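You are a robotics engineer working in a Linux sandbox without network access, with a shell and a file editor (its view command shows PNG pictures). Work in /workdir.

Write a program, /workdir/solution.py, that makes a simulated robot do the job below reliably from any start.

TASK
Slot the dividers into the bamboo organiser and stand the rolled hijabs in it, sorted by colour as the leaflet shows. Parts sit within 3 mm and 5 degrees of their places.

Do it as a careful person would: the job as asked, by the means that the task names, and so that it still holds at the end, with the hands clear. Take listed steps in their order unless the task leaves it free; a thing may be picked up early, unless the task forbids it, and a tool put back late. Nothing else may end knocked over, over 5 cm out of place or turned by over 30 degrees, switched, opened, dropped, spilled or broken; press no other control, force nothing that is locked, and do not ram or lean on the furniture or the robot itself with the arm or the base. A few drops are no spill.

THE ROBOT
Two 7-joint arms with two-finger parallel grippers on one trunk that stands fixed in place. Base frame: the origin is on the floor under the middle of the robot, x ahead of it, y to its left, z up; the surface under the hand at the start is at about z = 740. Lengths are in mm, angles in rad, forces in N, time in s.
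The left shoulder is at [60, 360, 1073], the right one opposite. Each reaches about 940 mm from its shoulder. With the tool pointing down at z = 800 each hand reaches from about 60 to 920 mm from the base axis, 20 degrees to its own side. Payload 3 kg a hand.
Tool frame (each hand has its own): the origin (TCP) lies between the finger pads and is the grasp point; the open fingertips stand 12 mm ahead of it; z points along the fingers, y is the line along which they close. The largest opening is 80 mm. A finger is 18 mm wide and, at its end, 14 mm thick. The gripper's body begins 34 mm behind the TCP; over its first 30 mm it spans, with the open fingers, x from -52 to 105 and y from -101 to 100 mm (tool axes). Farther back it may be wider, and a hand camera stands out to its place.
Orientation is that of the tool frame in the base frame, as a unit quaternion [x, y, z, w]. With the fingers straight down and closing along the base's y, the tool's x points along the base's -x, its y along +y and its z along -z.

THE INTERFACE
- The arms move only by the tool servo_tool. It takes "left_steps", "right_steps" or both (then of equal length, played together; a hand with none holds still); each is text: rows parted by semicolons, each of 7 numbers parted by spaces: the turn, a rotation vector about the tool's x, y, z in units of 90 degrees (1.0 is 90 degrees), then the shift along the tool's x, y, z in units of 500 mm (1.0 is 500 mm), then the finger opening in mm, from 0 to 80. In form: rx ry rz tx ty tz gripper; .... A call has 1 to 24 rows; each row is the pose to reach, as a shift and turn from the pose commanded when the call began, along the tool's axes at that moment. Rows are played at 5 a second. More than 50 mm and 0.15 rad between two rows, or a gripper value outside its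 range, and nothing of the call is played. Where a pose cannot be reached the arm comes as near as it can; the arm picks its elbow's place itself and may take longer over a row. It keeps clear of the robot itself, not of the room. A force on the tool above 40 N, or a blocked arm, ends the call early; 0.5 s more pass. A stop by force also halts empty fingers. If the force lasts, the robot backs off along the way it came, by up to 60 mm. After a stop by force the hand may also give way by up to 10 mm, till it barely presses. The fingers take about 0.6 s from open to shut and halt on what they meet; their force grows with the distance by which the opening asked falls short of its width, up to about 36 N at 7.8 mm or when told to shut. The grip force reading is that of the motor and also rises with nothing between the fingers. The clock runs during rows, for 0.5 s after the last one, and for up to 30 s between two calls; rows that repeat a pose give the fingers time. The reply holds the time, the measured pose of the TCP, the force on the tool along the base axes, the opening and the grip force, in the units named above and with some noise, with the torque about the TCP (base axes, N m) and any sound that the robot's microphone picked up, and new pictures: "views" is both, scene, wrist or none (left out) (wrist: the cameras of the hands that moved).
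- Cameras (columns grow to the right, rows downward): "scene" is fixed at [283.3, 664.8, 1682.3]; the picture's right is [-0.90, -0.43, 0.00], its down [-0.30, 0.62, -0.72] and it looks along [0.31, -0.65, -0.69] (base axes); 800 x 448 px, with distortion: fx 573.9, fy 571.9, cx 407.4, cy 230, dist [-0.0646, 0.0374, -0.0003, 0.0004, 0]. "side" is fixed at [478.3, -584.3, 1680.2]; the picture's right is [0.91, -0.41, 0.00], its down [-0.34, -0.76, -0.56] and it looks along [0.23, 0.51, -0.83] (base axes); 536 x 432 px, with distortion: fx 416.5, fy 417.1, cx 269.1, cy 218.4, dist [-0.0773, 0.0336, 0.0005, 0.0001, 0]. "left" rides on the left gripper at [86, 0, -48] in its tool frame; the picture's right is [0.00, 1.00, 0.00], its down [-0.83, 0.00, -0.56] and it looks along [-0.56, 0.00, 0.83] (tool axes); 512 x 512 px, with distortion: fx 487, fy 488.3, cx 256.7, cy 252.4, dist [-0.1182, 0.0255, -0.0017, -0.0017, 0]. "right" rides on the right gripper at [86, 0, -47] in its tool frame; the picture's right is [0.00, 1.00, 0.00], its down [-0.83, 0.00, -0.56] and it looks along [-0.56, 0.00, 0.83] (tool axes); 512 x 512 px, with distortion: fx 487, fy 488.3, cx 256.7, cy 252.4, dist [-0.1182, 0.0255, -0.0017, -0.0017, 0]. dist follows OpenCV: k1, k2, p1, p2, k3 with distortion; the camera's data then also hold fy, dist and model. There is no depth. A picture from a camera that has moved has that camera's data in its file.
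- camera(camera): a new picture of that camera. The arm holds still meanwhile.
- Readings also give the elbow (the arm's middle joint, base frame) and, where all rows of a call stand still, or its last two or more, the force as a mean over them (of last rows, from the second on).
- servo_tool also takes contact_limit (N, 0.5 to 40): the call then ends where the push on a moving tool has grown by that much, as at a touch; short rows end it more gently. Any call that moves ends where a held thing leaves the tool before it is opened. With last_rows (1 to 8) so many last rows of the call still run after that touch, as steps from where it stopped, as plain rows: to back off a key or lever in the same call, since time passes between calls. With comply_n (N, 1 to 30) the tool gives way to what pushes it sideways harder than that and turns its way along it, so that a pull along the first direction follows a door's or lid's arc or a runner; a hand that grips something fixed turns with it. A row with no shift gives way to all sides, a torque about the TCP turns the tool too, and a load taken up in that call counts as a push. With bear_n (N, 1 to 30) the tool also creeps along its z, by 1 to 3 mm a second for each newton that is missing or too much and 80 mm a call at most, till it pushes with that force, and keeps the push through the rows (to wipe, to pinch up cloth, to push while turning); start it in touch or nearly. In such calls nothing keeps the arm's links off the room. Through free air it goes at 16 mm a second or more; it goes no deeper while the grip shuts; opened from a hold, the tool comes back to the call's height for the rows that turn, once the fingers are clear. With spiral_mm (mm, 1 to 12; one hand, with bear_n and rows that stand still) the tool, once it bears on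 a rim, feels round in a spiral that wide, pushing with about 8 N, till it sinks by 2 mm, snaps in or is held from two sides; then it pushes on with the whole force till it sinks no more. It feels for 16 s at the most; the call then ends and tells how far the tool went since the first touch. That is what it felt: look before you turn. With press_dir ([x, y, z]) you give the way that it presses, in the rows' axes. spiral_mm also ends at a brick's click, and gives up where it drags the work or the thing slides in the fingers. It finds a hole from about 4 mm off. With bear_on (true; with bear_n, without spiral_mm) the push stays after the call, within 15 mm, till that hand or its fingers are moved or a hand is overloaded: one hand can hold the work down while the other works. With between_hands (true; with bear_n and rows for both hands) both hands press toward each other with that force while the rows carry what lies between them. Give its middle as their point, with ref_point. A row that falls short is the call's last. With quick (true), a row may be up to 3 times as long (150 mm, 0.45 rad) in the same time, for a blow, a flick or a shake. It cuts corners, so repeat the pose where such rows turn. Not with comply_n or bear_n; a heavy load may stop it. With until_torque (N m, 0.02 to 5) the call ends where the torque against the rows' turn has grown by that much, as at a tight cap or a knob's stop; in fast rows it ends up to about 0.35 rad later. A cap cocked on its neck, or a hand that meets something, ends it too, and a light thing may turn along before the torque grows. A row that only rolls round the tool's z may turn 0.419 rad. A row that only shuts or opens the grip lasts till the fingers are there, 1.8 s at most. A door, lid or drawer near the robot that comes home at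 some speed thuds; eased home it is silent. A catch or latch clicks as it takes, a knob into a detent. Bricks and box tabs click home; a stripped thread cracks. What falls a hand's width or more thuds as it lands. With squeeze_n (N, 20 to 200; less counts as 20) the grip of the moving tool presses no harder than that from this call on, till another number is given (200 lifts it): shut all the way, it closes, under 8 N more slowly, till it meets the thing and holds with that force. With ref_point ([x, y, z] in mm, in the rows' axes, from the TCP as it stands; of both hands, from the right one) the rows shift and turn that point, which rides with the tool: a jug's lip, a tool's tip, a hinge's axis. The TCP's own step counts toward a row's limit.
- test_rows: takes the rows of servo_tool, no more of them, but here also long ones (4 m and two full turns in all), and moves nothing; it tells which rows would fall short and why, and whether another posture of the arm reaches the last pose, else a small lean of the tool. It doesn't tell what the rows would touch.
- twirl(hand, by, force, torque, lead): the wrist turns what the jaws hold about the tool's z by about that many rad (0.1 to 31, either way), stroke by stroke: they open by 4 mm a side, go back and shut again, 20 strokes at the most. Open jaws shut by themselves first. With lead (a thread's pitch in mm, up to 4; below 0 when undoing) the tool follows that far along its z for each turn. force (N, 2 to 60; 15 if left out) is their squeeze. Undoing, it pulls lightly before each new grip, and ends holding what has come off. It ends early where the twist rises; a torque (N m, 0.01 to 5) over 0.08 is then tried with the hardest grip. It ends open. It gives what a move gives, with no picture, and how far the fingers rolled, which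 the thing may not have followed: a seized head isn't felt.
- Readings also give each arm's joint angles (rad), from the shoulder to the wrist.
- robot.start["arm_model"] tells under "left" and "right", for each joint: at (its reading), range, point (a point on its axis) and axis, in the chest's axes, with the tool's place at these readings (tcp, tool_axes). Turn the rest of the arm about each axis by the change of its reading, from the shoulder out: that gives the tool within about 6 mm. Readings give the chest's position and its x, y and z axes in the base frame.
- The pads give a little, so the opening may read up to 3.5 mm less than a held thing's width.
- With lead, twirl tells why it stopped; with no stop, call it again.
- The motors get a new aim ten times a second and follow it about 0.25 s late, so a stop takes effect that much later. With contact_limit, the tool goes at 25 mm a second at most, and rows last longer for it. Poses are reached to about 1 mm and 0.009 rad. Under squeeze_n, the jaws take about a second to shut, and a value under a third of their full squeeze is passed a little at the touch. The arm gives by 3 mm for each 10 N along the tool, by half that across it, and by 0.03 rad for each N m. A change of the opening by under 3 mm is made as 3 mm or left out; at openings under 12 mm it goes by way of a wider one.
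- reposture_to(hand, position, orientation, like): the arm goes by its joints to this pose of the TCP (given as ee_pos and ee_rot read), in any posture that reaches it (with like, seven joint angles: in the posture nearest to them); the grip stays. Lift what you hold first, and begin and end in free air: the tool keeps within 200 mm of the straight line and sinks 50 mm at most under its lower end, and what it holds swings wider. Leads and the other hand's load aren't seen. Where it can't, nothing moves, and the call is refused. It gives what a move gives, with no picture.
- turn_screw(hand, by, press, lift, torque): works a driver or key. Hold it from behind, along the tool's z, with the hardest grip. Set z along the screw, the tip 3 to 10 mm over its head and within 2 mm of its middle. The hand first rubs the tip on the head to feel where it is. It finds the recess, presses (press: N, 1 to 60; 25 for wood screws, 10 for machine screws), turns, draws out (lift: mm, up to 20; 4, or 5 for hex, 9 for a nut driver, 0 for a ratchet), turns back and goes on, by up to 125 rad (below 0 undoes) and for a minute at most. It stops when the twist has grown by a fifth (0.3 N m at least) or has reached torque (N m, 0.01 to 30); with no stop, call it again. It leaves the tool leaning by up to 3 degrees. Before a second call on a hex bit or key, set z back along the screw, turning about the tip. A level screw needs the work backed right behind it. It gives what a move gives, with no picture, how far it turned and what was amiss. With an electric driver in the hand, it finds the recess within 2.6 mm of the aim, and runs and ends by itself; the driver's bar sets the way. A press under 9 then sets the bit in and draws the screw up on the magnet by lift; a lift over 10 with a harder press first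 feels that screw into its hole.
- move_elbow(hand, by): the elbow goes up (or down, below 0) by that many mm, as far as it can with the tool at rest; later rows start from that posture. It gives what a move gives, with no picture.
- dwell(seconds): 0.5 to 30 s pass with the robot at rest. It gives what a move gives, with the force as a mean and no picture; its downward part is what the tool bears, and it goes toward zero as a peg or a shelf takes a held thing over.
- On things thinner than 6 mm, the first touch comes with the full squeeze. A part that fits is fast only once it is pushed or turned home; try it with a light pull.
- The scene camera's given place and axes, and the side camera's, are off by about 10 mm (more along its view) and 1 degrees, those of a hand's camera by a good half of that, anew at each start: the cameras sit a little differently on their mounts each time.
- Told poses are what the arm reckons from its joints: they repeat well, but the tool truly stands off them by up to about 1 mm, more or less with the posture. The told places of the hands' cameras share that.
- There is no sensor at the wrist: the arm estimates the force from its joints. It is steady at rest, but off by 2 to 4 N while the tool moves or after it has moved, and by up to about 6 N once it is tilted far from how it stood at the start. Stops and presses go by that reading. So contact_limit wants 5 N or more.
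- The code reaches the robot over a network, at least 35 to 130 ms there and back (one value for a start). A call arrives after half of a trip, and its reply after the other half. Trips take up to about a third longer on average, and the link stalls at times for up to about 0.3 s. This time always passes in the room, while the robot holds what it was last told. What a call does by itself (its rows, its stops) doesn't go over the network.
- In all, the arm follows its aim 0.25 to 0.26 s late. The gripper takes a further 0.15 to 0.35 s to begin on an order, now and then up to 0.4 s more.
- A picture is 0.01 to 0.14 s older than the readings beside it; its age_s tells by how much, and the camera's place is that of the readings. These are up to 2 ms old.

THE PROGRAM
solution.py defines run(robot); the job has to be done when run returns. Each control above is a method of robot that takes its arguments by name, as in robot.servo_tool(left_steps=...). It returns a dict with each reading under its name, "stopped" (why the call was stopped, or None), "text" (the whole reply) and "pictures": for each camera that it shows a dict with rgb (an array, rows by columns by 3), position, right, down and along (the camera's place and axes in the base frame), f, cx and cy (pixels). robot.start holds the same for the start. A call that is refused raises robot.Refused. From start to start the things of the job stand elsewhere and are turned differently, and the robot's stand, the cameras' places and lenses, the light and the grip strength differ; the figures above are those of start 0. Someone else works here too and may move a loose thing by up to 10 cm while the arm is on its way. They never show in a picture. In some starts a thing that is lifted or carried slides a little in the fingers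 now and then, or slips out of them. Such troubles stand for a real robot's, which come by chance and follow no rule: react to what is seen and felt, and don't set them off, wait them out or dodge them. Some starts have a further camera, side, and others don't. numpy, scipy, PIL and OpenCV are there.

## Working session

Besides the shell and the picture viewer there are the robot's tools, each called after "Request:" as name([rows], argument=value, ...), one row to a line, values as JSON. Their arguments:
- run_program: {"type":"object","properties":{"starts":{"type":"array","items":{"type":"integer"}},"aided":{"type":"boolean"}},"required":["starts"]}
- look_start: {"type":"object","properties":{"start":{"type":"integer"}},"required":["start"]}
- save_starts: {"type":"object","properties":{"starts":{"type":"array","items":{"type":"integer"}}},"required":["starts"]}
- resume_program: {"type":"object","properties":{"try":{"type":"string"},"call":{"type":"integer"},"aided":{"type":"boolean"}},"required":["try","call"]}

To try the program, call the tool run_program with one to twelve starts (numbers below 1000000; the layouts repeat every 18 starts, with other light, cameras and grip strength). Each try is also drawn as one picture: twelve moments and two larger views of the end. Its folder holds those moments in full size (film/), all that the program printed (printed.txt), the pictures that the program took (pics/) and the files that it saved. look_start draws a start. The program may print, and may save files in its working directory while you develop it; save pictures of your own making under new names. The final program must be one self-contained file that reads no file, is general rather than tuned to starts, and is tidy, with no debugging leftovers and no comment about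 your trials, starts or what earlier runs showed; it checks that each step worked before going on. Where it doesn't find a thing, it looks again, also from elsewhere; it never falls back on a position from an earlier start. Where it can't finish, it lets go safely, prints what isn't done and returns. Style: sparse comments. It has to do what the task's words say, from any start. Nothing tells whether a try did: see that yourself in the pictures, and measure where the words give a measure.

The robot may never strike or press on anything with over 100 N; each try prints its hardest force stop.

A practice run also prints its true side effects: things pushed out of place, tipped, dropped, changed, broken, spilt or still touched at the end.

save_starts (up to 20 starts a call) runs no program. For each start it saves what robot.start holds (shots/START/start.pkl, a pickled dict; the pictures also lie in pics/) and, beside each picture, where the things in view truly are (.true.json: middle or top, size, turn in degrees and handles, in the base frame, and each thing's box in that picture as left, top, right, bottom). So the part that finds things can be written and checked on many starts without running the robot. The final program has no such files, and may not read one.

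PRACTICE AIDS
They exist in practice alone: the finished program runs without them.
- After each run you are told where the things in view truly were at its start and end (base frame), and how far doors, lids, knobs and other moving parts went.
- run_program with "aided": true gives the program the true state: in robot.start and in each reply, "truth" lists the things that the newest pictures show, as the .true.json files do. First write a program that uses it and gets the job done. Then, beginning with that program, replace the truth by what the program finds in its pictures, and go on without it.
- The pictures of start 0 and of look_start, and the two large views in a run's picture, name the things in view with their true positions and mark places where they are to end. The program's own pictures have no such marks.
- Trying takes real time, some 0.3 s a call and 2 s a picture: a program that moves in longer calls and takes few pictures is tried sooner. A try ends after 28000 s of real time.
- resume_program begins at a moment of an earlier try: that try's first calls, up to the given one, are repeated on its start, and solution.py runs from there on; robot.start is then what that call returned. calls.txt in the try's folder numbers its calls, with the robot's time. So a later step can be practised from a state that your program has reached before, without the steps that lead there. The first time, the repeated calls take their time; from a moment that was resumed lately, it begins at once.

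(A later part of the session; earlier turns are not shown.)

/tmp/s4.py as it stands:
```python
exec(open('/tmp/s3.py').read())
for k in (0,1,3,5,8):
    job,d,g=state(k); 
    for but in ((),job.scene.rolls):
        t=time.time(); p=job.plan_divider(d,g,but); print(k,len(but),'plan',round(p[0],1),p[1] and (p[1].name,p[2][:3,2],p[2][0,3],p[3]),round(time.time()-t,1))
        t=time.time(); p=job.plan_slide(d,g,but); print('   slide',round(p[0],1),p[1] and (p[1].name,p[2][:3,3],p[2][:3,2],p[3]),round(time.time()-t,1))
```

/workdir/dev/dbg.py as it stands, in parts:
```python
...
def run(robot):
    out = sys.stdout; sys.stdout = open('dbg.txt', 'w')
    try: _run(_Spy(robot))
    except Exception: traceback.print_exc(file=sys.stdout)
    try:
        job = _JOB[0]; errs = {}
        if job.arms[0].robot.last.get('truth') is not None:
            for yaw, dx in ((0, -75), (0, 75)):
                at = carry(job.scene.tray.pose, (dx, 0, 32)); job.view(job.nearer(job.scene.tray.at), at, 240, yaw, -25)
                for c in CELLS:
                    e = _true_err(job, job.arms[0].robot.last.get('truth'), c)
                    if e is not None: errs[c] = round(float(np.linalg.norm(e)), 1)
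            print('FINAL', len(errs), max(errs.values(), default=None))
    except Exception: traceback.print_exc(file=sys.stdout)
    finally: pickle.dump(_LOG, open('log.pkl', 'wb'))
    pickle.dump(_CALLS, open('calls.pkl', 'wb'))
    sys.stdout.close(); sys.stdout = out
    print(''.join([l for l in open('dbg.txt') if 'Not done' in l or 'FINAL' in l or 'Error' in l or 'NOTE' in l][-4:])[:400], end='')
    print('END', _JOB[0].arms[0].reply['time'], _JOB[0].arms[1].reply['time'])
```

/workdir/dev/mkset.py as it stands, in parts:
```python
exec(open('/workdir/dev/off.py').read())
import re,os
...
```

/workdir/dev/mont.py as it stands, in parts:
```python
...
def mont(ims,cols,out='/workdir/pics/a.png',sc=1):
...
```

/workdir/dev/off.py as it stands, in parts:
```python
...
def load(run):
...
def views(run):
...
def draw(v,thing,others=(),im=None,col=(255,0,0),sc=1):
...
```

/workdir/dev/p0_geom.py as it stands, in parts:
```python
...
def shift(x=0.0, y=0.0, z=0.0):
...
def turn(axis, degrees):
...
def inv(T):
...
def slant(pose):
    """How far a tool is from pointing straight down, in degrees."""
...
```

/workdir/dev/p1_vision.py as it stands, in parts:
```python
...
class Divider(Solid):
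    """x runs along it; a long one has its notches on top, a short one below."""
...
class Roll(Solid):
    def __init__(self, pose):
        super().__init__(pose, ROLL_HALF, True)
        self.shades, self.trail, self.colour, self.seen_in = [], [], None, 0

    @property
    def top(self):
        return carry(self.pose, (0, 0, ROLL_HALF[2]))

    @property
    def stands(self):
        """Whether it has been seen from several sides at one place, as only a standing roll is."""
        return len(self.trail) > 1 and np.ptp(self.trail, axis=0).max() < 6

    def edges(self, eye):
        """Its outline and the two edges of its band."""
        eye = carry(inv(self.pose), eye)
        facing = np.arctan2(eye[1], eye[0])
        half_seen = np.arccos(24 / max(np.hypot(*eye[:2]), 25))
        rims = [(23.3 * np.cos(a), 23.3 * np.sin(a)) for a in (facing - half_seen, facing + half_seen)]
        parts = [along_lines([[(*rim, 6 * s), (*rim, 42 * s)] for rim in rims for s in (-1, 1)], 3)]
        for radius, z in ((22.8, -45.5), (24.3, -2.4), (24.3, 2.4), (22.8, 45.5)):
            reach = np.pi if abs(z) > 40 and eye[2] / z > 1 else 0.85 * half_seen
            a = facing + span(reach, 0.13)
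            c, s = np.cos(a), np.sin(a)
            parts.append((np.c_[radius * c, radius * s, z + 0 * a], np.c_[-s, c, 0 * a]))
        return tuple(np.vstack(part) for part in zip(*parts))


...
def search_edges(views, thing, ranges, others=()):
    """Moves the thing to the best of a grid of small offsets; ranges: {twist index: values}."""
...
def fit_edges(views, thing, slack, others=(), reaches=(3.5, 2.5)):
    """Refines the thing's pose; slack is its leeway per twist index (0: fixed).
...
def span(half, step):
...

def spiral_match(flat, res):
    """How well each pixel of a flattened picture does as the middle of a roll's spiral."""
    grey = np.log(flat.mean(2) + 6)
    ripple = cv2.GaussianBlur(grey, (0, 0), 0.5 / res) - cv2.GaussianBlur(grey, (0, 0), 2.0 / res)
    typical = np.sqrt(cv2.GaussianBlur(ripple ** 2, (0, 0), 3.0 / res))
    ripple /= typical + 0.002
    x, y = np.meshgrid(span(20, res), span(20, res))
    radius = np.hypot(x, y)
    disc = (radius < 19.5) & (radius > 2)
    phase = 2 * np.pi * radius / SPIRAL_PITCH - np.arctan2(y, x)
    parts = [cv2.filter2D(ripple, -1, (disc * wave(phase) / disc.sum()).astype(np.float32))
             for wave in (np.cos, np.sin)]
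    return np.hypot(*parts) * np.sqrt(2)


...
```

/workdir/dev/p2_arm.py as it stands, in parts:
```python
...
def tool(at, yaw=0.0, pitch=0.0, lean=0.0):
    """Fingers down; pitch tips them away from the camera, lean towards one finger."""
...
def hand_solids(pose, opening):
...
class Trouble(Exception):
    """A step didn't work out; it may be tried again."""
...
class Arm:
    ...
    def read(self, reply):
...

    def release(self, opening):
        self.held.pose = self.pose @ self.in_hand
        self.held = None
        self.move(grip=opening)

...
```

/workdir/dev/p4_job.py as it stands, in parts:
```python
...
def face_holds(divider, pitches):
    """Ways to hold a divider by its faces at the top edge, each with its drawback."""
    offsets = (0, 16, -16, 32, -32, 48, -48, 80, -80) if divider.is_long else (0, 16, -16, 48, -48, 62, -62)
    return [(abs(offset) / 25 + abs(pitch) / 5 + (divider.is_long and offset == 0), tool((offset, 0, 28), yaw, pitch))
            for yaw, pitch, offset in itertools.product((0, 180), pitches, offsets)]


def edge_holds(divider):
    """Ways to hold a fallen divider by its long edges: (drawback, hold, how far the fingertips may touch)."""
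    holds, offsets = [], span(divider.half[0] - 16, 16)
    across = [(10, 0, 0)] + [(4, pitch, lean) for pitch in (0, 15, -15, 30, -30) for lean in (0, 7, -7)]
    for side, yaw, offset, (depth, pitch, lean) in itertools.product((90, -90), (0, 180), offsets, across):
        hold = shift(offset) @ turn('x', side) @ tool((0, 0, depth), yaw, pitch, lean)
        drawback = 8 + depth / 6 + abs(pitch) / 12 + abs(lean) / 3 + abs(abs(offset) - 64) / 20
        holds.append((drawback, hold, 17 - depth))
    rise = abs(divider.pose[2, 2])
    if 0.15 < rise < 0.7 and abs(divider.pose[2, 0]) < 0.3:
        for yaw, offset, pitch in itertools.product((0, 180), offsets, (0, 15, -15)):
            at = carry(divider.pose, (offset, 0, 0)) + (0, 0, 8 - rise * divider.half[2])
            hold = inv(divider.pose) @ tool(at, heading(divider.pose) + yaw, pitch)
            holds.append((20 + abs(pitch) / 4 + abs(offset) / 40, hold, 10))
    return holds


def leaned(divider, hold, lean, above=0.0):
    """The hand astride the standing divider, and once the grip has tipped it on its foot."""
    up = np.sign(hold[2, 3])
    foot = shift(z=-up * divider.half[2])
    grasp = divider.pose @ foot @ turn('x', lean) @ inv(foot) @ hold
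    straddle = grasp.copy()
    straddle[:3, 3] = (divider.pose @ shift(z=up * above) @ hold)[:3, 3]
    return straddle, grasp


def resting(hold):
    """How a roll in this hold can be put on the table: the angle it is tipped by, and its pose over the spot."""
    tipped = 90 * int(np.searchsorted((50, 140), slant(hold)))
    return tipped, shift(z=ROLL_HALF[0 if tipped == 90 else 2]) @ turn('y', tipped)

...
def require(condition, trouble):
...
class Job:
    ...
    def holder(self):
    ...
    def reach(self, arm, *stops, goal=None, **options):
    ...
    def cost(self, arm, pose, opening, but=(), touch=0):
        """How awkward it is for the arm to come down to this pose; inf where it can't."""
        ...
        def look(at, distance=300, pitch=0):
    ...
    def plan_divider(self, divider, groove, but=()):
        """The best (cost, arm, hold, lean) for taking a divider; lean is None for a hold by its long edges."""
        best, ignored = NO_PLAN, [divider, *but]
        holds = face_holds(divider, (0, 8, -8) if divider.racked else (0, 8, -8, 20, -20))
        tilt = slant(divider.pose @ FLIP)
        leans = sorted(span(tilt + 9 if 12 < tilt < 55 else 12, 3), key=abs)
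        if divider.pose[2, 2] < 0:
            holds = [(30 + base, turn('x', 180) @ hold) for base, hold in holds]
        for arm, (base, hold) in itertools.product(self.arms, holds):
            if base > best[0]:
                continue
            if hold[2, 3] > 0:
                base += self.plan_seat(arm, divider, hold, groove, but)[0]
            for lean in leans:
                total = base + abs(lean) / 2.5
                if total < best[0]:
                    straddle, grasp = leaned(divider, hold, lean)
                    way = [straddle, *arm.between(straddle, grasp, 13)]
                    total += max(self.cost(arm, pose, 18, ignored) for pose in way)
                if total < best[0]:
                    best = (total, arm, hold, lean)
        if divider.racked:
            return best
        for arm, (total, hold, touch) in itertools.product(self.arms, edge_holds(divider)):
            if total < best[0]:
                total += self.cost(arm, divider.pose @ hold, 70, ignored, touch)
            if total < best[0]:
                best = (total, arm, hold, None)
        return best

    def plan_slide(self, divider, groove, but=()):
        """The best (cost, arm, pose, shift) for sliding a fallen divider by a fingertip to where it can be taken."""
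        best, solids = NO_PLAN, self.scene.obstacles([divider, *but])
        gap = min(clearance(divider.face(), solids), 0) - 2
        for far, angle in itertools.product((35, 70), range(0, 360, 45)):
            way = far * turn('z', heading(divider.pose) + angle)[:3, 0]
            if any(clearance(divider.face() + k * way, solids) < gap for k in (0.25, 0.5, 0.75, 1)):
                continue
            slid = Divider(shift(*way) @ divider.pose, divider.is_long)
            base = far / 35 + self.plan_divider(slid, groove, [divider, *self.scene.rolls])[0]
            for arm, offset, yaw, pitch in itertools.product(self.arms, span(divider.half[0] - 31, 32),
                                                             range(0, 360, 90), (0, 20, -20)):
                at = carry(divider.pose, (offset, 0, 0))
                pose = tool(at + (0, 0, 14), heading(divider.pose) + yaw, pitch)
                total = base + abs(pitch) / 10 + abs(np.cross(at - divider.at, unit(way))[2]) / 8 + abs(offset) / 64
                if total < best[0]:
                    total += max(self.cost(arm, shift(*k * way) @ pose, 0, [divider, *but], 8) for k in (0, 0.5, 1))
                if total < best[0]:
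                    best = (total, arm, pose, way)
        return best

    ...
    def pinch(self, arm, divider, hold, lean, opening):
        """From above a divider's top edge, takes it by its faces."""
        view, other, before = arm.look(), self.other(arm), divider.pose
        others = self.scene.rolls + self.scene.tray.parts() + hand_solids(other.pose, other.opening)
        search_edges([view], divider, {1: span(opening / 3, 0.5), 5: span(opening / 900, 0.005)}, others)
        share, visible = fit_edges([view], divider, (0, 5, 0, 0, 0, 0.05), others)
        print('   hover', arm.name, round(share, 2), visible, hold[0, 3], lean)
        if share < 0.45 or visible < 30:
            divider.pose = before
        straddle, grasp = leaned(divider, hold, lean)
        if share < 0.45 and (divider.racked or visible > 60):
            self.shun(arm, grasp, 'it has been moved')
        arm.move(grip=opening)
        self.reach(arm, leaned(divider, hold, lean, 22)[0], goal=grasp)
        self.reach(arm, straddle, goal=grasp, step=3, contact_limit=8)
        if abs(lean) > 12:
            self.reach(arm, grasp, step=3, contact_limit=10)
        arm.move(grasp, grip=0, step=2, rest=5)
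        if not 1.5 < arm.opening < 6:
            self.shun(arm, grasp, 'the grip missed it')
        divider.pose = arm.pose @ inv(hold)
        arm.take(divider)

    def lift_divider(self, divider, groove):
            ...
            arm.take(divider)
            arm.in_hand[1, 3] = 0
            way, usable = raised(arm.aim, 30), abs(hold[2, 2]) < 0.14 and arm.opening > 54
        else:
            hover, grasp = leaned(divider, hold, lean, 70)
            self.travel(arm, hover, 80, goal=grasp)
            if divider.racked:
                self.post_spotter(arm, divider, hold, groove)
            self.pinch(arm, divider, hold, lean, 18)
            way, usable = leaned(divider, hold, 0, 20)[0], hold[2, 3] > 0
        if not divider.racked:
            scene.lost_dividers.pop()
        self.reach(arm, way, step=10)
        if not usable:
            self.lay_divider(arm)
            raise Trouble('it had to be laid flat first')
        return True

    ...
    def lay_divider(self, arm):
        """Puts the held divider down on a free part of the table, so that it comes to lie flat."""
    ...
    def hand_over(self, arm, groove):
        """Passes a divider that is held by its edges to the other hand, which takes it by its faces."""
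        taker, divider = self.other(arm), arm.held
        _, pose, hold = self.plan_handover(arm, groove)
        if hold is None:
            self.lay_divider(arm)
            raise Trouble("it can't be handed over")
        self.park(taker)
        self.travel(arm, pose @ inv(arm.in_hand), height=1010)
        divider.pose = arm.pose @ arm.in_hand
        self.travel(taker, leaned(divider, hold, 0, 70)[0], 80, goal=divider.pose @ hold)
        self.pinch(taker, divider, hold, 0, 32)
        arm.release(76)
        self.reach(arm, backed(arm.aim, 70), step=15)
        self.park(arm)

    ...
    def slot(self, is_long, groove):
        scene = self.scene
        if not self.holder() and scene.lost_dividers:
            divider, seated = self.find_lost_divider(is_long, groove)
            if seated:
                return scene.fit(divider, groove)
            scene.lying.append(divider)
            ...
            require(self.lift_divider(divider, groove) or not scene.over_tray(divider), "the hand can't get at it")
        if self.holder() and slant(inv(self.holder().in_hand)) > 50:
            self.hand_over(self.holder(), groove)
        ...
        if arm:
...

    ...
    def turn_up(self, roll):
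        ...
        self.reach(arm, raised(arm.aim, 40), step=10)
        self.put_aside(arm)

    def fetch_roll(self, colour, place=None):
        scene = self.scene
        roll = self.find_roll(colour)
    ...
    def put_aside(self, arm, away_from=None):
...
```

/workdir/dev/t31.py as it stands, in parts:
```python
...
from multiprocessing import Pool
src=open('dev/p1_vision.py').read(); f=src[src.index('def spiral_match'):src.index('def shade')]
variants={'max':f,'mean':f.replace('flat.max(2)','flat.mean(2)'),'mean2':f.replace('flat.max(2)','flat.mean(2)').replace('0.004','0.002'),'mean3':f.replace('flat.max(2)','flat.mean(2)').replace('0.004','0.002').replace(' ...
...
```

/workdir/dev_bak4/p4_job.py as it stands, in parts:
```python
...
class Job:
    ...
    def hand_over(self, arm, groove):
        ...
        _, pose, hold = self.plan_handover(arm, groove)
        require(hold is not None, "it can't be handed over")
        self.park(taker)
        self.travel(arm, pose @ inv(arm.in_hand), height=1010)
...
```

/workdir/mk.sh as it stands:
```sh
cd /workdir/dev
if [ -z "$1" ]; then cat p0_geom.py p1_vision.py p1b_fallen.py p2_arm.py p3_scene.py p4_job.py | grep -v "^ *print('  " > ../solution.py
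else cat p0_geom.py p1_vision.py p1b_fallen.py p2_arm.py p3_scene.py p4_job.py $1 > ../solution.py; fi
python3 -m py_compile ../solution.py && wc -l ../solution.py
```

```bash
cd /workdir; python3 - <<'E'
p='dev/p4_job.py'; s=open(p).read()
def rep(a,b):
    global s
    assert s.count(a)==1,(a,s.count(a)); s=s.replace(a,b)
rep("""    offsets = (0, 16, -16, 32, -32, 48, -48, 80, -80) if divider.is_long else (0, 16, -16, 48, -48, 62, -62)
    return [(abs(offset) / 25 + abs(pitch) / 5 + (divider.is_long and offset == 0), tool((offset, 0, 28), yaw, pitch))
            for yaw, pitch, offset in itertools.product((0, 180), pitches, offsets)]
""","""    offsets = (0, 16, -16, 32, -32, 48, -48, 80, -80) if divider.is_long else (0, 16, -16, 48, -48, 62, -62)
    if not divider.racked:
        offsets += (divider.half[0] - 21, 21 - divider.half[0])
    return [(abs(offset) / 25 + abs(pitch) / 5 + (divider.is_long and offset == 0), tool((offset, 0, 28), yaw, pitch))
            for yaw, pitch, offset in itertools.product((0, 180), pitches, offsets)]
""")
rep("""    holds, offsets = [], span(divider.half[0] - 16, 16)
""","""    holds, offsets, handiest = [], span(divider.half[0] - 16, 16), 16 if divider.is_long else 48
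""")
rep("abs(abs(offset) - 64) / 20","abs(abs(offset) - handiest) / 20")
rep("""    straddle[:3, 3] = (divider.pose @ shift(z=up * above) @ hold)[:3, 3]
    return straddle, grasp
""","""    straddle[:3, 3] = (divider.pose @ hold)[:3, 3] + above * up * (grasp @ inv(hold) if abs(lean) > 12
                                                                  else divider.pose)[:3, 2]
    return straddle, grasp
""")
s=s.replace("""def leaned(divider, hold, lean, above=0.0):
    \"\"\"The hand astride the standing divider, and once the grip has tipped it on its foot.\"\"\"
    up = np.sign(hold[2, 3])
    foot = shift(z=-up * divider.half[2])
    grasp = divider.pose @ foot @ turn('x', lean) @ inv(foot) @ hold
    straddle = grasp.copy()
    straddle[:3, 3] = (divider.pose @ hold)[:3, 3] + above * up * (grasp @ inv(hold) if abs(lean) > 12
                                                                  else divider.pose)[:3, 2]
    return straddle, grasp
""","""def leaned(divider, hold, lean, above=0.0):
    \"\"\"The hand astride the standing divider, and once the grip has tipped it on its foot.\"\"\"
    up = np.sign(hold[2, 3])
    foot = shift(z=-up * divider.half[2])
    tipped = divider.pose @ foot @ turn('x', lean) @ inv(foot)
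    straddle = tipped @ hold
    straddle[:3, 3] = (divider.pose @ hold)[:3, 3] + up * above * (tipped if abs(lean) > 12 else divider.pose)[:3, 2]
    return straddle, tipped @ hold


def astride(lean):
    \"\"\"The opening that takes in a divider which is to be tipped by this much.\"\"\"
    return 40 if abs(lean) > 12 else 18
""")
rep("span(tilt + 9 if 12 < tilt < 55 else 12, 3)","span(tilt + 9 if 12 < tilt < 48 else 12, 3)")
rep("total += max(self.cost(arm, pose, 18, ignored) for pose in way)","total += max(self.cost(arm, pose, astride(lean), ignored) for pose in way)")
rep("self.pinch(arm, divider, hold, lean, 18)","self.pinch(arm, divider, hold, lean, astride(lean))")
rep("""        for far, angle in itertools.product((35, 70), range(0, 360, 45)):
""","""        for far, angle in itertools.product((40, 75), range(0, 360, 45 if abs(divider.pose[2, 2]) < 0.4 else 180)):
""")
rep("slid = Divider(shift(*way) @ divider.pose, divider.is_long)","slid = Divider(shift(*0.7 * way) @ divider.pose, divider.is_long)")
rep("""        if not usable:
            self.lay_divider(arm)
            raise Trouble('it had to be laid flat first')
""","""        require(usable, 'it has to be laid flat first')
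""")
rep("""        if hold is None:
            self.lay_divider(arm)
            raise Trouble("it can't be handed over")
""","""        require(hold is not None, "it can't be handed over")
""")
rep("""        self.pinch(taker, divider, hold, 0, 32)
""","""        view, others = taker.look(), hand_solids(arm.pose, arm.opening)
        swung = [Divider(arm.pose @ turn('y', swing) @ arm.in_hand, divider.is_long) for swing in span(21, 3)]
        divider.pose = max(swung, key=lambda guess: np.prod(fit_top_edge(view, guess, 5, others))).pose
        arm.in_hand = inv(arm.pose) @ divider.pose
        self.reach(taker, leaned(divider, hold, 0, 70)[0], goal=divider.pose @ hold)
        self.pinch(taker, divider, hold, 0, 32)
""")
rep("""        search_edges([view], divider, {1: span(opening / 3, 0.5), 5: span(opening / 900, 0.005)}, others)
        share, visible = fit_edges([view], divider, (0, 5, 0, 0, 0, 0.05), others)
""","""        share, visible = fit_top_edge(view, divider, min(opening, 32) / 3, others)
""")
rep("if self.holder() and slant(inv(self.holder().in_hand)) > 50:","if self.holder() and self.holder().holds_askew:")
rep("""                self.put_aside(arm)
            for colour in list""","""                self.put_aside(arm)
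            elif arm and arm.holds_askew:
                self.lay_divider(arm)
            for colour in list""")
open(p,'w').write(s)
p='dev/p2_arm.py'; s=open(p).read()
rep("""    def release(self, opening):""","""    @property
    def holds_askew(self):
        \"\"\"Whether the held thing is taken otherwise than from its top.\"\"\"
        return slant(inv(self.in_hand)) > 30

    def release(self, opening):""")
open(p,'w').write(s)
p='dev/p1_vision.py'; s=open(p).read()
rep("""def spiral_match(""","""def fit_top_edge(view, divider, leeway, others):
    \"\"\"Moves a divider sideways to where a view from above its edge shows it; gives what fit_edges does.\"\"\"
    search_edges([view], divider, {1: span(leeway, 0.5), 5: span(leeway / 300, 0.005)}, others)
    return fit_edges([view], divider, (0, 5, 0, 0, 0, 0.05), others)


def spiral_match(""")
open(p,'w').write(s)
E
cat > /tmp/h.py <<'E'
exec(open('/workdir/dev/off.py').read())
ims=[]
for k in (0,5):
    V=views('034_start%d'%k); P=[v for v in V if v.tag=='pinch'][-6:]
    C=pickle.load(open('/workdir/runs/034_start%d/calls.pkl'%k,'rb'))
    for v in P:
        c=[c for c in C if c[0]<=v.call][-1]
        T=shift(*c[5]); T[:3,:3]=Rotation.from_quat(c[6]).as_matrix(); others=hand_solids(T,57)
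        sw=[Divider(T@turn('y',a)@c[4],True) for a in span(21,3)]
        r=[fit_top_edge(v,g,5,others) for g in sw]; i=int(np.argmax([np.prod(x) for x in r]))
        print(k,span(21,3)[i],np.round(r[i],2),np.round([np.prod(x) for x in r]).astype(int))
        ims.append(draw(v,sw[i]))
mont(ims,4,sc=.6)
E
python3 /tmp/h.py; python3 /tmp/s4.py
```

```text
0 6 [  0.76 168.  ] [ 23  22  31  39  25  36  36  39  22 127  66  38  37  33  30]
0 6 [  0.8 169. ] [ 18  30  30  36  45  48  20  33  30 136  50  33  32  36  21]
0 6 [  0.66 145.  ] [17 48 43 36 33 36 39 45 32 95 53 38 29 30 17]
0 6 [  0.76 168.  ] [ 21  27  35  32  28  26  26  23  23 128  52  38  42  45  35]
0 6 [  0.68 138.  ] [24 39 37 42 36 29 19 25 27 94 49 42 48 35 25]
0 12 [  0.59 169.  ] [ 35  39  46  38  36  39  34  17  16  20  30 100  96  52  35]
5 6 [  0.77 132.  ] [ 44  39  39  27  30  33  22  19  25 101  44  37  30  40  31]
5 6 [  0.77 132.  ] [ 44  39  46  36  31  25  27  19  21 102  45  31  37  32  30]
5 6 [  0.75 122.  ] [26 36 40 34 21 22 26 18 22 91 37 27 32 23 20]
5 6 [  0.75 133.  ] [ 25  42  43  34  33  29  20  37  28 100  54  52  36  36  32]
5 9 [  0.92 163.  ] [ 38  26  37  46  46  40  35  38  22  30 150  65  44  36  36]
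5 9 [  0.88 138.  ] [ 36  37  40  29  32  26  14  22  19  25 121  47  36  42  25]
0 0 plan inf None 1.0
   slide 23.5 ('right', array([ 846.56, -233.12,  769.41]), array([ 0.34,  0.04, -0.94]), array([-39.75,  -4.46,   0.  ])) 2.5
0 12 plan inf None 1.4
   slide 17.7 ('right', array([ 850.1 , -264.71,  773.06]), array([ 0.,  0., -1.]), array([-74.53,  -8.36,   0.  ])) 3.6
1 0 plan inf None 1.7
   slide 23.5 ('left', array([728.26, -13.24, 756.56]), array([ 0.,  0., -1.]), array([-0.04, 75.  ,  0.  ])) 16.5
1 12 plan inf None 1.3
   slide 21.7 ('left', array([728.19, 146.76, 756.2 ]), array([ 0.,  0., -1.]), array([-0.04, 75.  ,  0.  ])) 13.2
3 0 plan inf None 1.5
   slide inf None 2.4
3 12 plan 16.0 ('left', array([ 0.,  1., -0.]), np.float64(112.0), None) 1.9
   slide 17.3 ('left', array([774.5 , 194.01, 756.75]), array([ 0.,  0., -1.]), array([-2.51, 39.92,  0.  ])) 6.8
5 0 plan 17.5 ('left', array([ 0., -1., -0.]), np.float64(-112.0), None) 1.5
   slide 20.7 ('left', array([763.79,  96.43, 756.32]), array([ 0.,  0., -1.]), array([-3.7 , 39.83,  0.  ])) 5.4
5 12 plan 16.3 ('left', array([ 0., -1., -0.]), np.float64(-112.0), None) 1.3
   slide 19.4 ('left', array([754.91, 192.02, 755.9 ]), array([ 0.,  0., -1.]), array([-6.94, 74.68,  0.  ])) 3.6
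8 0 plan inf None 8.4
   slide 43.6 ('left', array([823.87,  60.1 , 793.43]), array([ 0.34, -0.04, -0.94]), array([ -9.16, -74.44,   0.  ])) 26.5
8 12 plan inf None 6.3
   slide 41.8 ('left', array([835.6 , 155.38, 793.22]), array([ 0.34, -0.04, -0.94]), array([ -9.16, -74.44,   0.  ])) 28.8
```

View /workdir/pics/a.png

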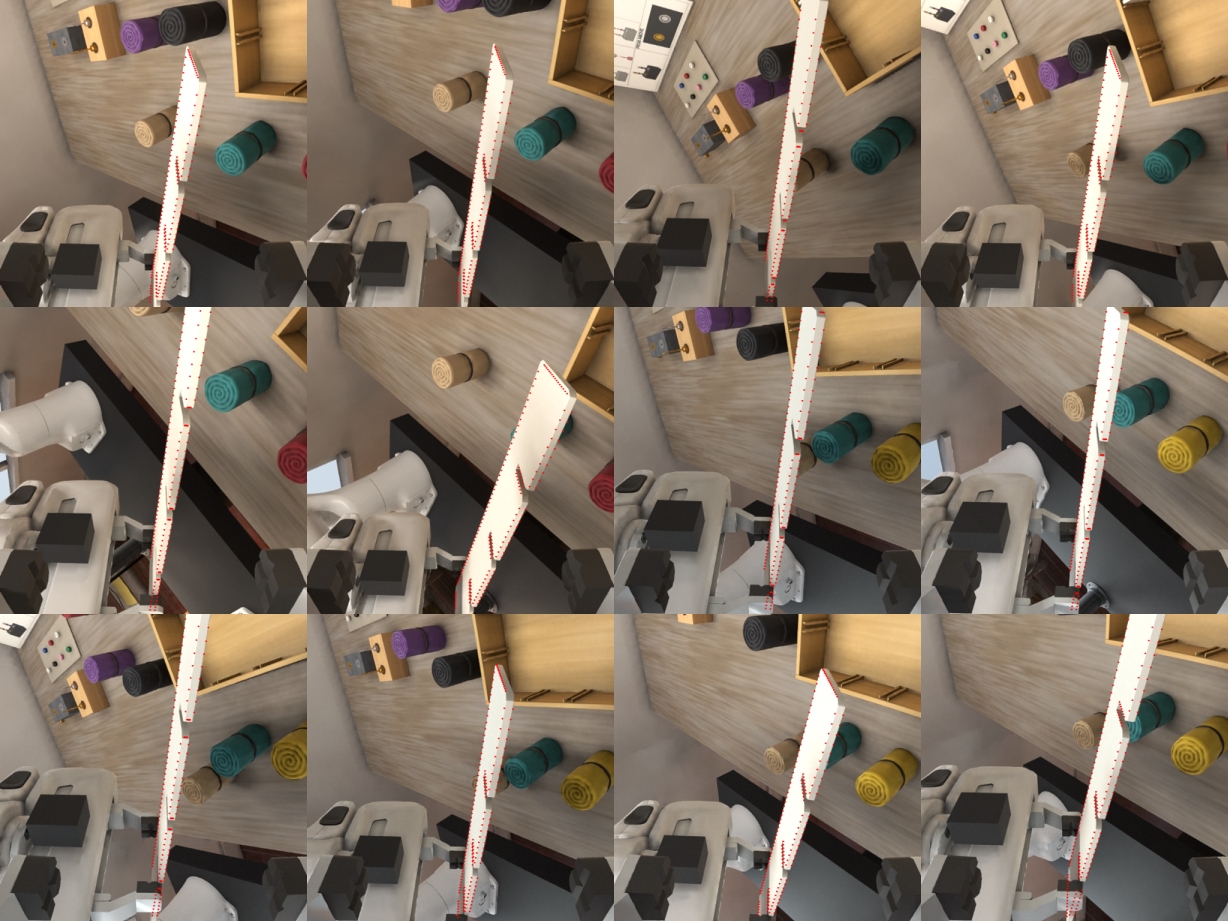

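```bash
cd /workdir; sh mk.sh "dbg.py exE.py"; sed -i 's/\[-4:\])\[:400\]/[-2:])[:160] + chr(10)/' dev/dbg.py; sh mk.sh "dbg.py exE.py"
```

```text
2177 ../solution.py
2177 ../solution.py
```

Request:
run_program(starts=[0,1,3,5,8,10,12,15], aided=false)

```text
start 0: the program ran to its end; ended at 1138 s after 555 calls; force stops 0; side effects: none; picture: runs/035_start0/film.png
truly, at the start (base frame, mm): bamboo organiser middle [634.0, -79.0, 772.0], turned -91.0 degrees; long divider middle [820.0, 53.0, 775.0], turned -92.0 degrees; long divider middle [855.0, 52.0, 775.0], turned -92.0 degrees; short divider middle [792.0, -210.0, 775.0], turned -90.0 degrees; short divider middle [827.0, -210.0, 775.0], turned -90.0 degrees; short divider middle [862.0, -210.0, 775.0], turned -90.0 degrees; rolled hijab middle [657.0, -260.0, 786.0], turned 19.0 degrees; rolled hijab middle [458.0, 57.0, 786.0], turned 10.0 degrees; rolled hijab middle [675.0, -368.0, 786.0], turned -126.0 degrees; rolled hijab middle [627.0, 207.0, 786.0], turned 104.0 degrees; rolled hijab middle [754.0, 117.0, 786.0], turned 41.0 degrees; rolled hijab middle [586.0, -396.0, 786.0], turned 102.0 degrees; rolled hijab middle [731.0, 254.0, 786.0], turned -111.0 degrees; rolled hijab middle [863.0, -383.0, 786.0], turned -164.0 degrees; rolled hijab middle [434.0, -269.0, 786.0], turned -30.0 degrees; rolled hijab middle [730.0, -256.0, 786.0], turned 89.0 degrees
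truly, at the end (base frame, mm): bamboo organiser middle [634.0, -79.0, 772.0], turned -91.0 degrees; long divider middle [667.0, -79.0, 774.0], turned -91.0 degrees; long divider middle [603.0, -78.0, 774.0], turned -91.0 degrees; short divider middle [636.0, -14.0, 774.0], turned 179.0 degrees; short divider middle [635.0, -78.0, 774.0], turned 179.0 degrees; short divider middle [633.0, -143.0, 774.0], turned -1.0 degrees; rolled hijab middle [657.0, -260.0, 786.0], turned 19.0 degrees; rolled hijab middle [458.0, 57.0, 786.0], turned 10.0 degrees; rolled hijab middle [675.0, -368.0, 786.0], turned -126.0 degrees; rolled hijab middle [369.0, -17.0, 786.0], turned 48.0 degrees; rolled hijab middle [450.0, -60.0, 786.0], turned 38.0 degrees; rolled hijab middle [586.0, -396.0, 786.0], turned 102.0 degrees; rolled hijab middle [369.0, 83.0, 786.0], turned -141.0 degrees; rolled hijab middle [863.0, -383.0, 786.0], turned -164.0 degrees; rolled hijab middle [434.0, -269.0, 786.0], turned -30.0 degrees; rolled hijab middle [469.0, 227.0, 786.0], turned 32.0 degrees
  NOTE slot (False,) it slipped out of the fingers 
  NOTE slot (False,) it slipped out of the fingers 

END 1138.3 1130.8

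start 1: the program ran to its end; ended at 460 s after 212 calls; force stops 0; side effects: none; picture: runs/035_start1/film.png
truly, at the start (base frame, mm): bamboo organiser middle [595.0, -25.0, 772.0], turned -92.0 degrees; long divider middle [773.0, 88.0, 775.0], turned -92.0 degrees; long divider middle [808.0, 87.0, 775.0], turned -92.0 degrees; short divider middle [742.0, -160.0, 775.0], turned -90.0 degrees; short divider middle [777.0, -160.0, 775.0], turned -90.0 degrees; short divider middle [812.0, -160.0, 775.0], turned -90.0 degrees; rolled hijab middle [592.0, -209.0, 786.0], turned 0.0 degrees; rolled hijab middle [432.0, 81.0, 786.0], turned 95.0 degrees; rolled hijab middle [604.0, -285.0, 786.0], turned -144.0 degrees; rolled hijab middle [571.0, 267.0, 786.0], turned 145.0 degrees; rolled hijab middle [699.0, 242.0, 786.0], turned 113.0 degrees; rolled hijab middle [487.0, -327.0, 786.0], turned 57.0 degrees; rolled hijab middle [724.0, 326.0, 786.0], turned 170.0 degrees; rolled hijab middle [695.0, -306.0, 786.0], turned 103.0 degrees; rolled hijab middle [416.0, -181.0, 786.0], turned -144.0 degrees; rolled hijab middle [432.0, 201.0, 786.0], turned 157.0 degrees
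truly, at the end (base frame, mm): bamboo organiser middle [595.0, -25.0, 772.0], turned -92.0 degrees; long divider middle [628.0, -25.0, 774.0], turned -92.0 degrees; long divider middle [787.0, 133.0, 760.0], turned -91.0 degrees; short divider middle [742.0, -160.0, 775.0], turned -90.0 degrees; short divider middle [777.0, -160.0, 775.0], turned -90.0 degrees; short divider middle [812.0, -160.0, 775.0], turned -90.0 degrees; rolled hijab middle [592.0, -209.0, 786.0], turned 0.0 degrees; rolled hijab middle [432.0, 81.0, 786.0], turned 95.0 degrees; rolled hijab middle [604.0, -285.0, 786.0], turned -144.0 degrees; rolled hijab middle [571.0, 267.0, 786.0], turned 145.0 degrees; rolled hijab middle [699.0, 242.0, 786.0], turned 113.0 degrees; rolled hijab middle [487.0, -327.0, 786.0], turned 57.0 degrees; rolled hijab middle [724.0, 326.0, 786.0], turned 170.0 degrees; rolled hijab middle [695.0, -306.0, 786.0], turned 103.0 degrees; rolled hijab middle [416.0, -181.0, 786.0], turned -144.0 degrees; rolled hijab middle [432.0, 201.0, 786.0], turned 157.0 degrees
  NOTE slot (True,) there is no room to put it down 
Not done: slotting divider 2, slotting divider 3, slotting divider 4, slotting divider 5, standing the gree
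END 459.9 441.5

start 3: the program ran to its end; ended at 1561 s after 700 calls; force stops 3, the hardest at 40 N; side effects: none; picture: runs/035_start3/film.png
truly, at the start (base frame, mm): bamboo organiser middle [632.0, 27.0, 772.0], turned -87.0 degrees; long divider middle [822.0, 209.0, 775.0], turned -88.0 degrees; long divider middle [857.0, 210.0, 775.0], turned -88.0 degrees; short divider middle [792.0, -110.0, 775.0], turned -90.0 degrees; short divider middle [827.0, -110.0, 775.0], turned -90.0 degrees; short divider middle [862.0, -110.0, 775.0], turned -90.0 degrees; rolled hijab middle [596.0, -154.0, 786.0], turned 0.0 degrees; rolled hijab middle [455.0, 148.0, 786.0], turned 15.0 degrees; rolled hijab middle [602.0, -274.0, 786.0], turned -117.0 degrees; rolled hijab middle [677.0, 312.0, 786.0], turned 171.0 degrees; rolled hijab middle [743.0, 218.0, 786.0], turned 54.0 degrees; rolled hijab middle [383.0, -266.0, 786.0], turned 154.0 degrees; rolled hijab middle [760.0, 347.0, 786.0], turned 48.0 degrees; rolled hijab middle [815.0, -277.0, 786.0], turned -159.0 degrees; rolled hijab middle [431.0, -152.0, 786.0], turned -41.0 degrees; rolled hijab middle [522.0, 325.0, 786.0], turned 130.0 degrees
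truly, at the end (base frame, mm): bamboo organiser middle [632.0, 27.0, 772.0], turned -87.0 degrees; long divider middle [665.0, 29.0, 774.0], turned -87.0 degrees; long divider middle [880.0, 216.0, 757.0], turned -92.0 degrees; short divider middle [792.0, -110.0, 775.0], turned -90.0 degrees; short divider middle [827.0, -110.0, 775.0], turned -90.0 degrees; short divider middle [862.0, -110.0, 775.0], turned -90.0 degrees; rolled hijab middle [596.0, -154.0, 786.0], turned 0.0 degrees; rolled hijab middle [455.0, 148.0, 786.0], turned 15.0 degrees; rolled hijab middle [602.0, -274.0, 786.0], turned -117.0 degrees; rolled hijab middle [677.0, 312.0, 786.0], turned 171.0 degrees; rolled hijab middle [743.0, 218.0, 786.0], turned 54.0 degrees; rolled hijab middle [383.0, -266.0, 786.0], turned 154.0 degrees; rolled hijab middle [760.0, 347.0, 786.0], turned 48.0 degrees; rolled hijab middle [815.0, -277.0, 786.0], turned -159.0 degrees; rolled hijab middle [431.0, -152.0, 786.0], turned -41.0 degrees; rolled hijab middle [522.0, 325.0, 786.0], turned 130.0 degrees
  NOTE slot (True,) it wasn't found 
Not done: slotting divider 2, slotting divider 3, slotting divider 4, slotting divider 5, standing the green hijab, standin
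END 1559.2 1561.5

start 5: the program ran to its end; ended at 921 s after 484 calls; force stops 0; side effects: short divider2 is still touched; picture: runs/035_start5/film.png
truly, at the start (base frame, mm): bamboo organiser middle [650.0, 26.0, 772.0], turned -90.0 degrees; long divider middle [809.0, 149.0, 775.0], turned -86.0 degrees; long divider middle [844.0, 151.0, 775.0], turned -86.0 degrees; short divider middle [792.0, -110.0, 775.0], turned -90.0 degrees; short divider middle [827.0, -110.0, 775.0], turned -90.0 degrees; short divider middle [862.0, -110.0, 775.0], turned -90.0 degrees; rolled hijab middle [657.0, -160.0, 786.0], turned 19.0 degrees; rolled hijab middle [459.0, 93.0, 786.0], turned -112.0 degrees; rolled hijab middle [650.0, -238.0, 786.0], turned -156.0 degrees; rolled hijab middle [659.0, 318.0, 786.0], turned 174.0 degrees; rolled hijab middle [740.0, 218.0, 786.0], turned 46.0 degrees; rolled hijab middle [528.0, -299.0, 786.0], turned -6.0 degrees; rolled hijab middle [786.0, 323.0, 786.0], turned -99.0 degrees; rolled hijab middle [802.0, -260.0, 786.0], turned -147.0 degrees; rolled hijab middle [485.0, -83.0, 786.0], turned 46.0 degrees; rolled hijab middle [413.0, 172.0, 786.0], turned -97.0 degrees
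truly, at the end (base frame, mm): bamboo organiser middle [650.0, 26.0, 772.0], turned -89.0 degrees; long divider middle [683.0, 26.0, 774.0], turned -90.0 degrees; long divider middle [619.0, 26.0, 774.0], turned 91.0 degrees; short divider middle [651.0, 90.0, 774.0], turned 1.0 degrees; short divider middle [651.0, 26.0, 774.0], turned -179.0 degrees; short divider middle [581.0, 491.0, 1048.0], turned 0.0 degrees; rolled hijab middle [657.0, -160.0, 786.0], turned 19.0 degrees; rolled hijab middle [459.0, 93.0, 786.0], turned -112.0 degrees; rolled hijab middle [650.0, -238.0, 786.0], turned -156.0 degrees; rolled hijab middle [659.0, 318.0, 786.0], turned 174.0 degrees; rolled hijab middle [452.0, 1.0, 786.0], turned 46.0 degrees; rolled hijab middle [528.0, -299.0, 786.0], turned -6.0 degrees; rolled hijab middle [786.0, 323.0, 786.0], turned -99.0 degrees; rolled hijab middle [802.0, -260.0, 786.0], turned -147.0 degrees; rolled hijab middle [485.0, -83.0, 786.0], turned 46.0 degrees; rolled hijab middle [413.0, 172.0, 786.0], turned -97.0 degrees
  NOTE retire () the right hand was held up 
Not done: taking the hands away (the right hand was held up).

END 865.2 921.1

start 8: the program ran to its end; ended at 725 s after 365 calls; force stops 0; side effects: none; picture: runs/035_start8/film.png
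truly, at the start (base frame, mm): bamboo organiser middle [555.0, 27.0, 772.0], turned 179.0 degrees; long divider middle [819.0, 157.0, 775.0], turned -97.0 degrees; long divider middle [854.0, 153.0, 775.0], turned -97.0 degrees; short divider middle [792.0, -110.0, 775.0], turned -90.0 degrees; short divider middle [827.0, -110.0, 775.0], turned -90.0 degrees; short divider middle [862.0, -110.0, 775.0], turned -90.0 degrees; rolled hijab middle [661.0, -161.0, 786.0], turned 8.0 degrees; rolled hijab middle [585.0, 203.0, 786.0], turned -89.0 degrees; rolled hijab middle [611.0, -261.0, 786.0], turned -127.0 degrees; rolled hijab middle [570.0, 329.0, 786.0], turned -6.0 degrees; rolled hijab middle [745.0, 190.0, 786.0], turned 50.0 degrees; rolled hijab middle [478.0, -261.0, 786.0], turned -58.0 degrees; rolled hijab middle [748.0, 355.0, 786.0], turned 76.0 degrees; rolled hijab middle [816.0, -273.0, 786.0], turned -48.0 degrees; rolled hijab middle [585.0, -166.0, 786.0], turned -83.0 degrees; rolled hijab middle [471.0, 215.0, 786.0], turned -172.0 degrees
truly, at the end (base frame, mm): bamboo organiser middle [555.0, 27.0, 772.0], turned 179.0 degrees; long divider middle [555.0, -6.0, 774.0], turned 179.0 degrees; long divider middle [556.0, 58.0, 774.0], turned -1.0 degrees; short divider middle [619.0, 25.0, 774.0], turned -91.0 degrees; short divider middle [555.0, 26.0, 774.0], turned -91.0 degrees; short divider middle [491.0, 27.0, 774.0], turned 89.0 degrees; rolled hijab middle [661.0, -161.0, 786.0], turned 8.0 degrees; rolled hijab middle [585.0, 203.0, 786.0], turned -89.0 degrees; rolled hijab middle [611.0, -261.0, 786.0], turned -127.0 degrees; rolled hijab middle [570.0, 329.0, 786.0], turned -6.0 degrees; rolled hijab middle [745.0,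 190.0, 786.0], turned 50.0 degrees; rolled hijab middle [478.0, -261.0, 786.0], turned -58.0 degrees; rolled hijab middle [748.0, 355.0, 786.0], turned 76.0 degrees; rolled hijab middle [816.0, -273.0, 786.0], turned -48.0 degrees; rolled hijab middle [585.0, -166.0, 786.0], turned -83.0 degrees; rolled hijab middle [471.0, 215.0, 786.0], turned -172.0 degrees
  NOTE slot (False,) it slipped out of the fingers 
  NOTE slot (False,) it slipped out of the fingers 

END 725.2 720.6

start 10: the program ran to its end; ended at 783 s after 363 calls; force stops 0; side effects: none; picture: runs/035_start10/film.png
truly, at the start (base frame, mm): bamboo organiser middle [656.0, 36.0, 772.0], turned -89.0 degrees; long divider middle [817.0, 142.0, 775.0], turned -93.0 degrees; long divider middle [852.0, 140.0, 775.0], turned -93.0 degrees; short divider middle [798.0, -95.0, 775.0], turned -93.0 degrees; short divider middle [833.0, -97.0, 775.0], turned -93.0 degrees; short divider middle [868.0, -99.0, 775.0], turned -93.0 degrees; rolled hijab middle [659.0, -149.0, 786.0], turned -2.0 degrees; rolled hijab middle [518.0, 257.0, 786.0], turned -121.0 degrees; rolled hijab middle [621.0, -294.0, 786.0], turned -58.0 degrees; rolled hijab middle [620.0, 393.0, 786.0], turned -115.0 degrees; rolled hijab middle [745.0, 247.0, 786.0], turned -125.0 degrees; rolled hijab middle [436.0, -264.0, 786.0], turned -129.0 degrees; rolled hijab middle [784.0, 386.0, 786.0], turned -81.0 degrees; rolled hijab middle [708.0, -233.0, 786.0], turned 5.0 degrees; rolled hijab middle [566.0, -209.0, 786.0], turned -54.0 degrees; rolled hijab middle [522.0, 346.0, 786.0], turned -26.0 degrees
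truly, at the end (base frame, mm): bamboo organiser middle [656.0, 37.0, 772.0], turned -89.0 degrees; long divider middle [688.0, 37.0, 774.0], turned -90.0 degrees; long divider middle [624.0, 37.0, 774.0], turned -90.0 degrees; short divider middle [656.0, 101.0, 774.0], turned -180.0 degrees; short divider middle [793.0, -132.0, 757.0], turned -90.0 degrees; short divider middle [866.0, -98.0, 775.0], turned -93.0 degrees; rolled hijab middle [659.0, -149.0, 786.0], turned -2.0 degrees; rolled hijab middle [518.0, 257.0, 786.0], turned -121.0 degrees; rolled hijab middle [621.0, -294.0, 786.0], turned -58.0 degrees; rolled hijab middle [620.0, 393.0, 786.0], turned -115.0 degrees; rolled hijab middle [488.0, 60.0, 786.0], turned -132.0 degrees; rolled hijab middle [436.0, -264.0, 786.0], turned -129.0 degrees; rolled hijab middle [784.0, 386.0, 786.0], turned -81.0 degrees; rolled hijab middle [467.0, -60.0, 786.0], turned -25.0 degrees; rolled hijab middle [566.0, -209.0, 786.0], turned -54.0 degrees; rolled hijab middle [522.0, 346.0, 786.0], turned -26.0 degrees
  NOTE slot (False,) there is no room to put it down 
Not done: slotting divider 4, slotting divider 5, standing the green hijab, standing the teal hijab, stand
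END 767.2 783.0

start 12: the program ran to its end; ended at 1736 s after 695 calls; force stops 0; side effects: none; picture: runs/035_start12/film.png
truly, at the start (base frame, mm): bamboo organiser middle [581.0, -16.0, 772.0], turned -88.0 degrees; long divider middle [746.0, 176.0, 775.0], turned -94.0 degrees; long divider middle [781.0, 173.0, 775.0], turned -94.0 degrees; short divider middle [742.0, -160.0, 775.0], turned -90.0 degrees; short divider middle [777.0, -160.0, 775.0], turned -90.0 degrees; short divider middle [812.0, -160.0, 775.0], turned -90.0 degrees; rolled hijab middle [607.0, -210.0, 786.0], turned 19.0 degrees; rolled hijab middle [379.0, 210.0, 786.0], turned 142.0 degrees; rolled hijab middle [580.0, -337.0, 786.0], turned -174.0 degrees; rolled hijab middle [498.0, 192.0, 786.0], turned -29.0 degrees; rolled hijab middle [680.0, 246.0, 786.0], turned 88.0 degrees; rolled hijab middle [400.0, -151.0, 786.0], turned -121.0 degrees; rolled hijab middle [674.0, 348.0, 786.0], turned -25.0 degrees; rolled hijab middle [765.0, -316.0, 786.0], turned 82.0 degrees; rolled hijab middle [506.0, -212.0, 786.0], turned -23.0 degrees; rolled hijab middle [432.0, 297.0, 786.0], turned 91.0 degrees
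truly, at the end (base frame, mm): bamboo organiser middle [581.0, -16.0, 772.0], turned -88.0 degrees; long divider middle [615.0, -15.0, 774.0], turned -88.0 degrees; long divider middle [825.0, 147.0, 751.0], turned -100.0 degrees; short divider middle [742.0, -160.0, 775.0], turned -90.0 degrees; short divider middle [777.0, -160.0, 775.0], turned -90.0 degrees; short divider middle [812.0, -160.0, 775.0], turned -90.0 degrees; rolled hijab middle [607.0, -210.0, 786.0], turned 19.0 degrees; rolled hijab middle [379.0, 210.0, 786.0], turned 142.0 degrees; rolled hijab middle [580.0, -337.0, 786.0], turned -174.0 degrees; rolled hijab middle [498.0, 192.0, 786.0], turned -29.0 degrees; rolled hijab middle [680.0, 246.0, 786.0], turned 88.0 degrees; rolled hijab middle [400.0, -151.0, 786.0], turned -121.0 degrees; rolled hijab middle [674.0, 348.0, 786.0], turned -25.0 degrees; rolled hijab middle [765.0, -316.0, 786.0], turned 82.0 degrees; rolled hijab middle [506.0, -212.0, 786.0], turned -23.0 degrees; rolled hijab middle [432.0, 297.0, 786.0], turned 91.0 degrees
  NOTE slot (True,) it wasn't found 
Not done: slotting divider 2, slotting divider 3, slotting divider 4, slotting divider 5, standing the green hijab, standin
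END 1731.6 1736.4

start 15: the program ran to its end; ended at 938 s after 443 calls; force stops 0; side effects: none; picture: runs/035_start15/film.png
truly, at the start (base frame, mm): bamboo organiser middle [571.0, -74.0, 772.0], turned -91.0 degrees; long divider middle [767.0, 78.0, 775.0], turned -98.0 degrees; long divider middle [802.0, 74.0, 775.0], turned -98.0 degrees; short divider middle [742.0, -210.0, 775.0], turned -90.0 degrees; short divider middle [777.0, -210.0, 775.0], turned -90.0 degrees; short divider middle [812.0, -210.0, 775.0], turned -90.0 degrees; rolled hijab middle [569.0, -279.0, 786.0], turned 37.0 degrees; rolled hijab middle [390.0, 157.0, 786.0], turned -122.0 degrees; rolled hijab middle [557.0, -391.0, 786.0], turned 53.0 degrees; rolled hijab middle [621.0, 198.0, 786.0], turned 177.0 degrees; rolled hijab middle [675.0, 120.0, 786.0], turned 30.0 degrees; rolled hijab middle [348.0, -263.0, 786.0], turned -170.0 degrees; rolled hijab middle [708.0, 220.0, 786.0], turned -88.0 degrees; rolled hijab middle [721.0, -395.0, 786.0], turned 78.0 degrees; rolled hijab middle [337.0, -143.0, 786.0], turned 7.0 degrees; rolled hijab middle [627.0, 290.0, 786.0], turned -150.0 degrees
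truly, at the end (base frame, mm): bamboo organiser middle [571.0, -74.0, 772.0], turned -91.0 degrees; long divider middle [604.0, -74.0, 774.0], turned -91.0 degrees; long divider middle [540.0, -74.0, 774.0], turned -91.0 degrees; short divider middle [573.0, -10.0, 774.0], turned -1.0 degrees; short divider middle [572.0, -74.0, 774.0], turned 179.0 degrees; short divider middle [570.0, -138.0, 774.0], turned -1.0 degrees; rolled hijab middle [569.0, -279.0, 786.0], turned 37.0 degrees; rolled hijab middle [390.0, 157.0, 786.0], turned -122.0 degrees; rolled hijab middle [557.0, -391.0, 786.0], turned 53.0 degrees; rolled hijab middle [621.0, 198.0, 786.0], turned 177.0 degrees; rolled hijab middle [674.0, 120.0, 786.0], turned 29.0 degrees; rolled hijab middle [348.0, -263.0, 786.0], turned -170.0 degrees; rolled hijab middle [392.0, -41.0, 786.0], turned -112.0 degrees; rolled hijab middle [721.0, -395.0, 786.0], turned 78.0 degrees; rolled hijab middle [337.0, -143.0, 786.0], turned 7.0 degrees; rolled hijab middle [627.0, 290.0, 786.0], turned -150.0 degrees
  NOTE slot (False,) it slipped out of the fingers 
  NOTE slot (False,) it slipped out of the fingers 

END 937.8 932.9
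```

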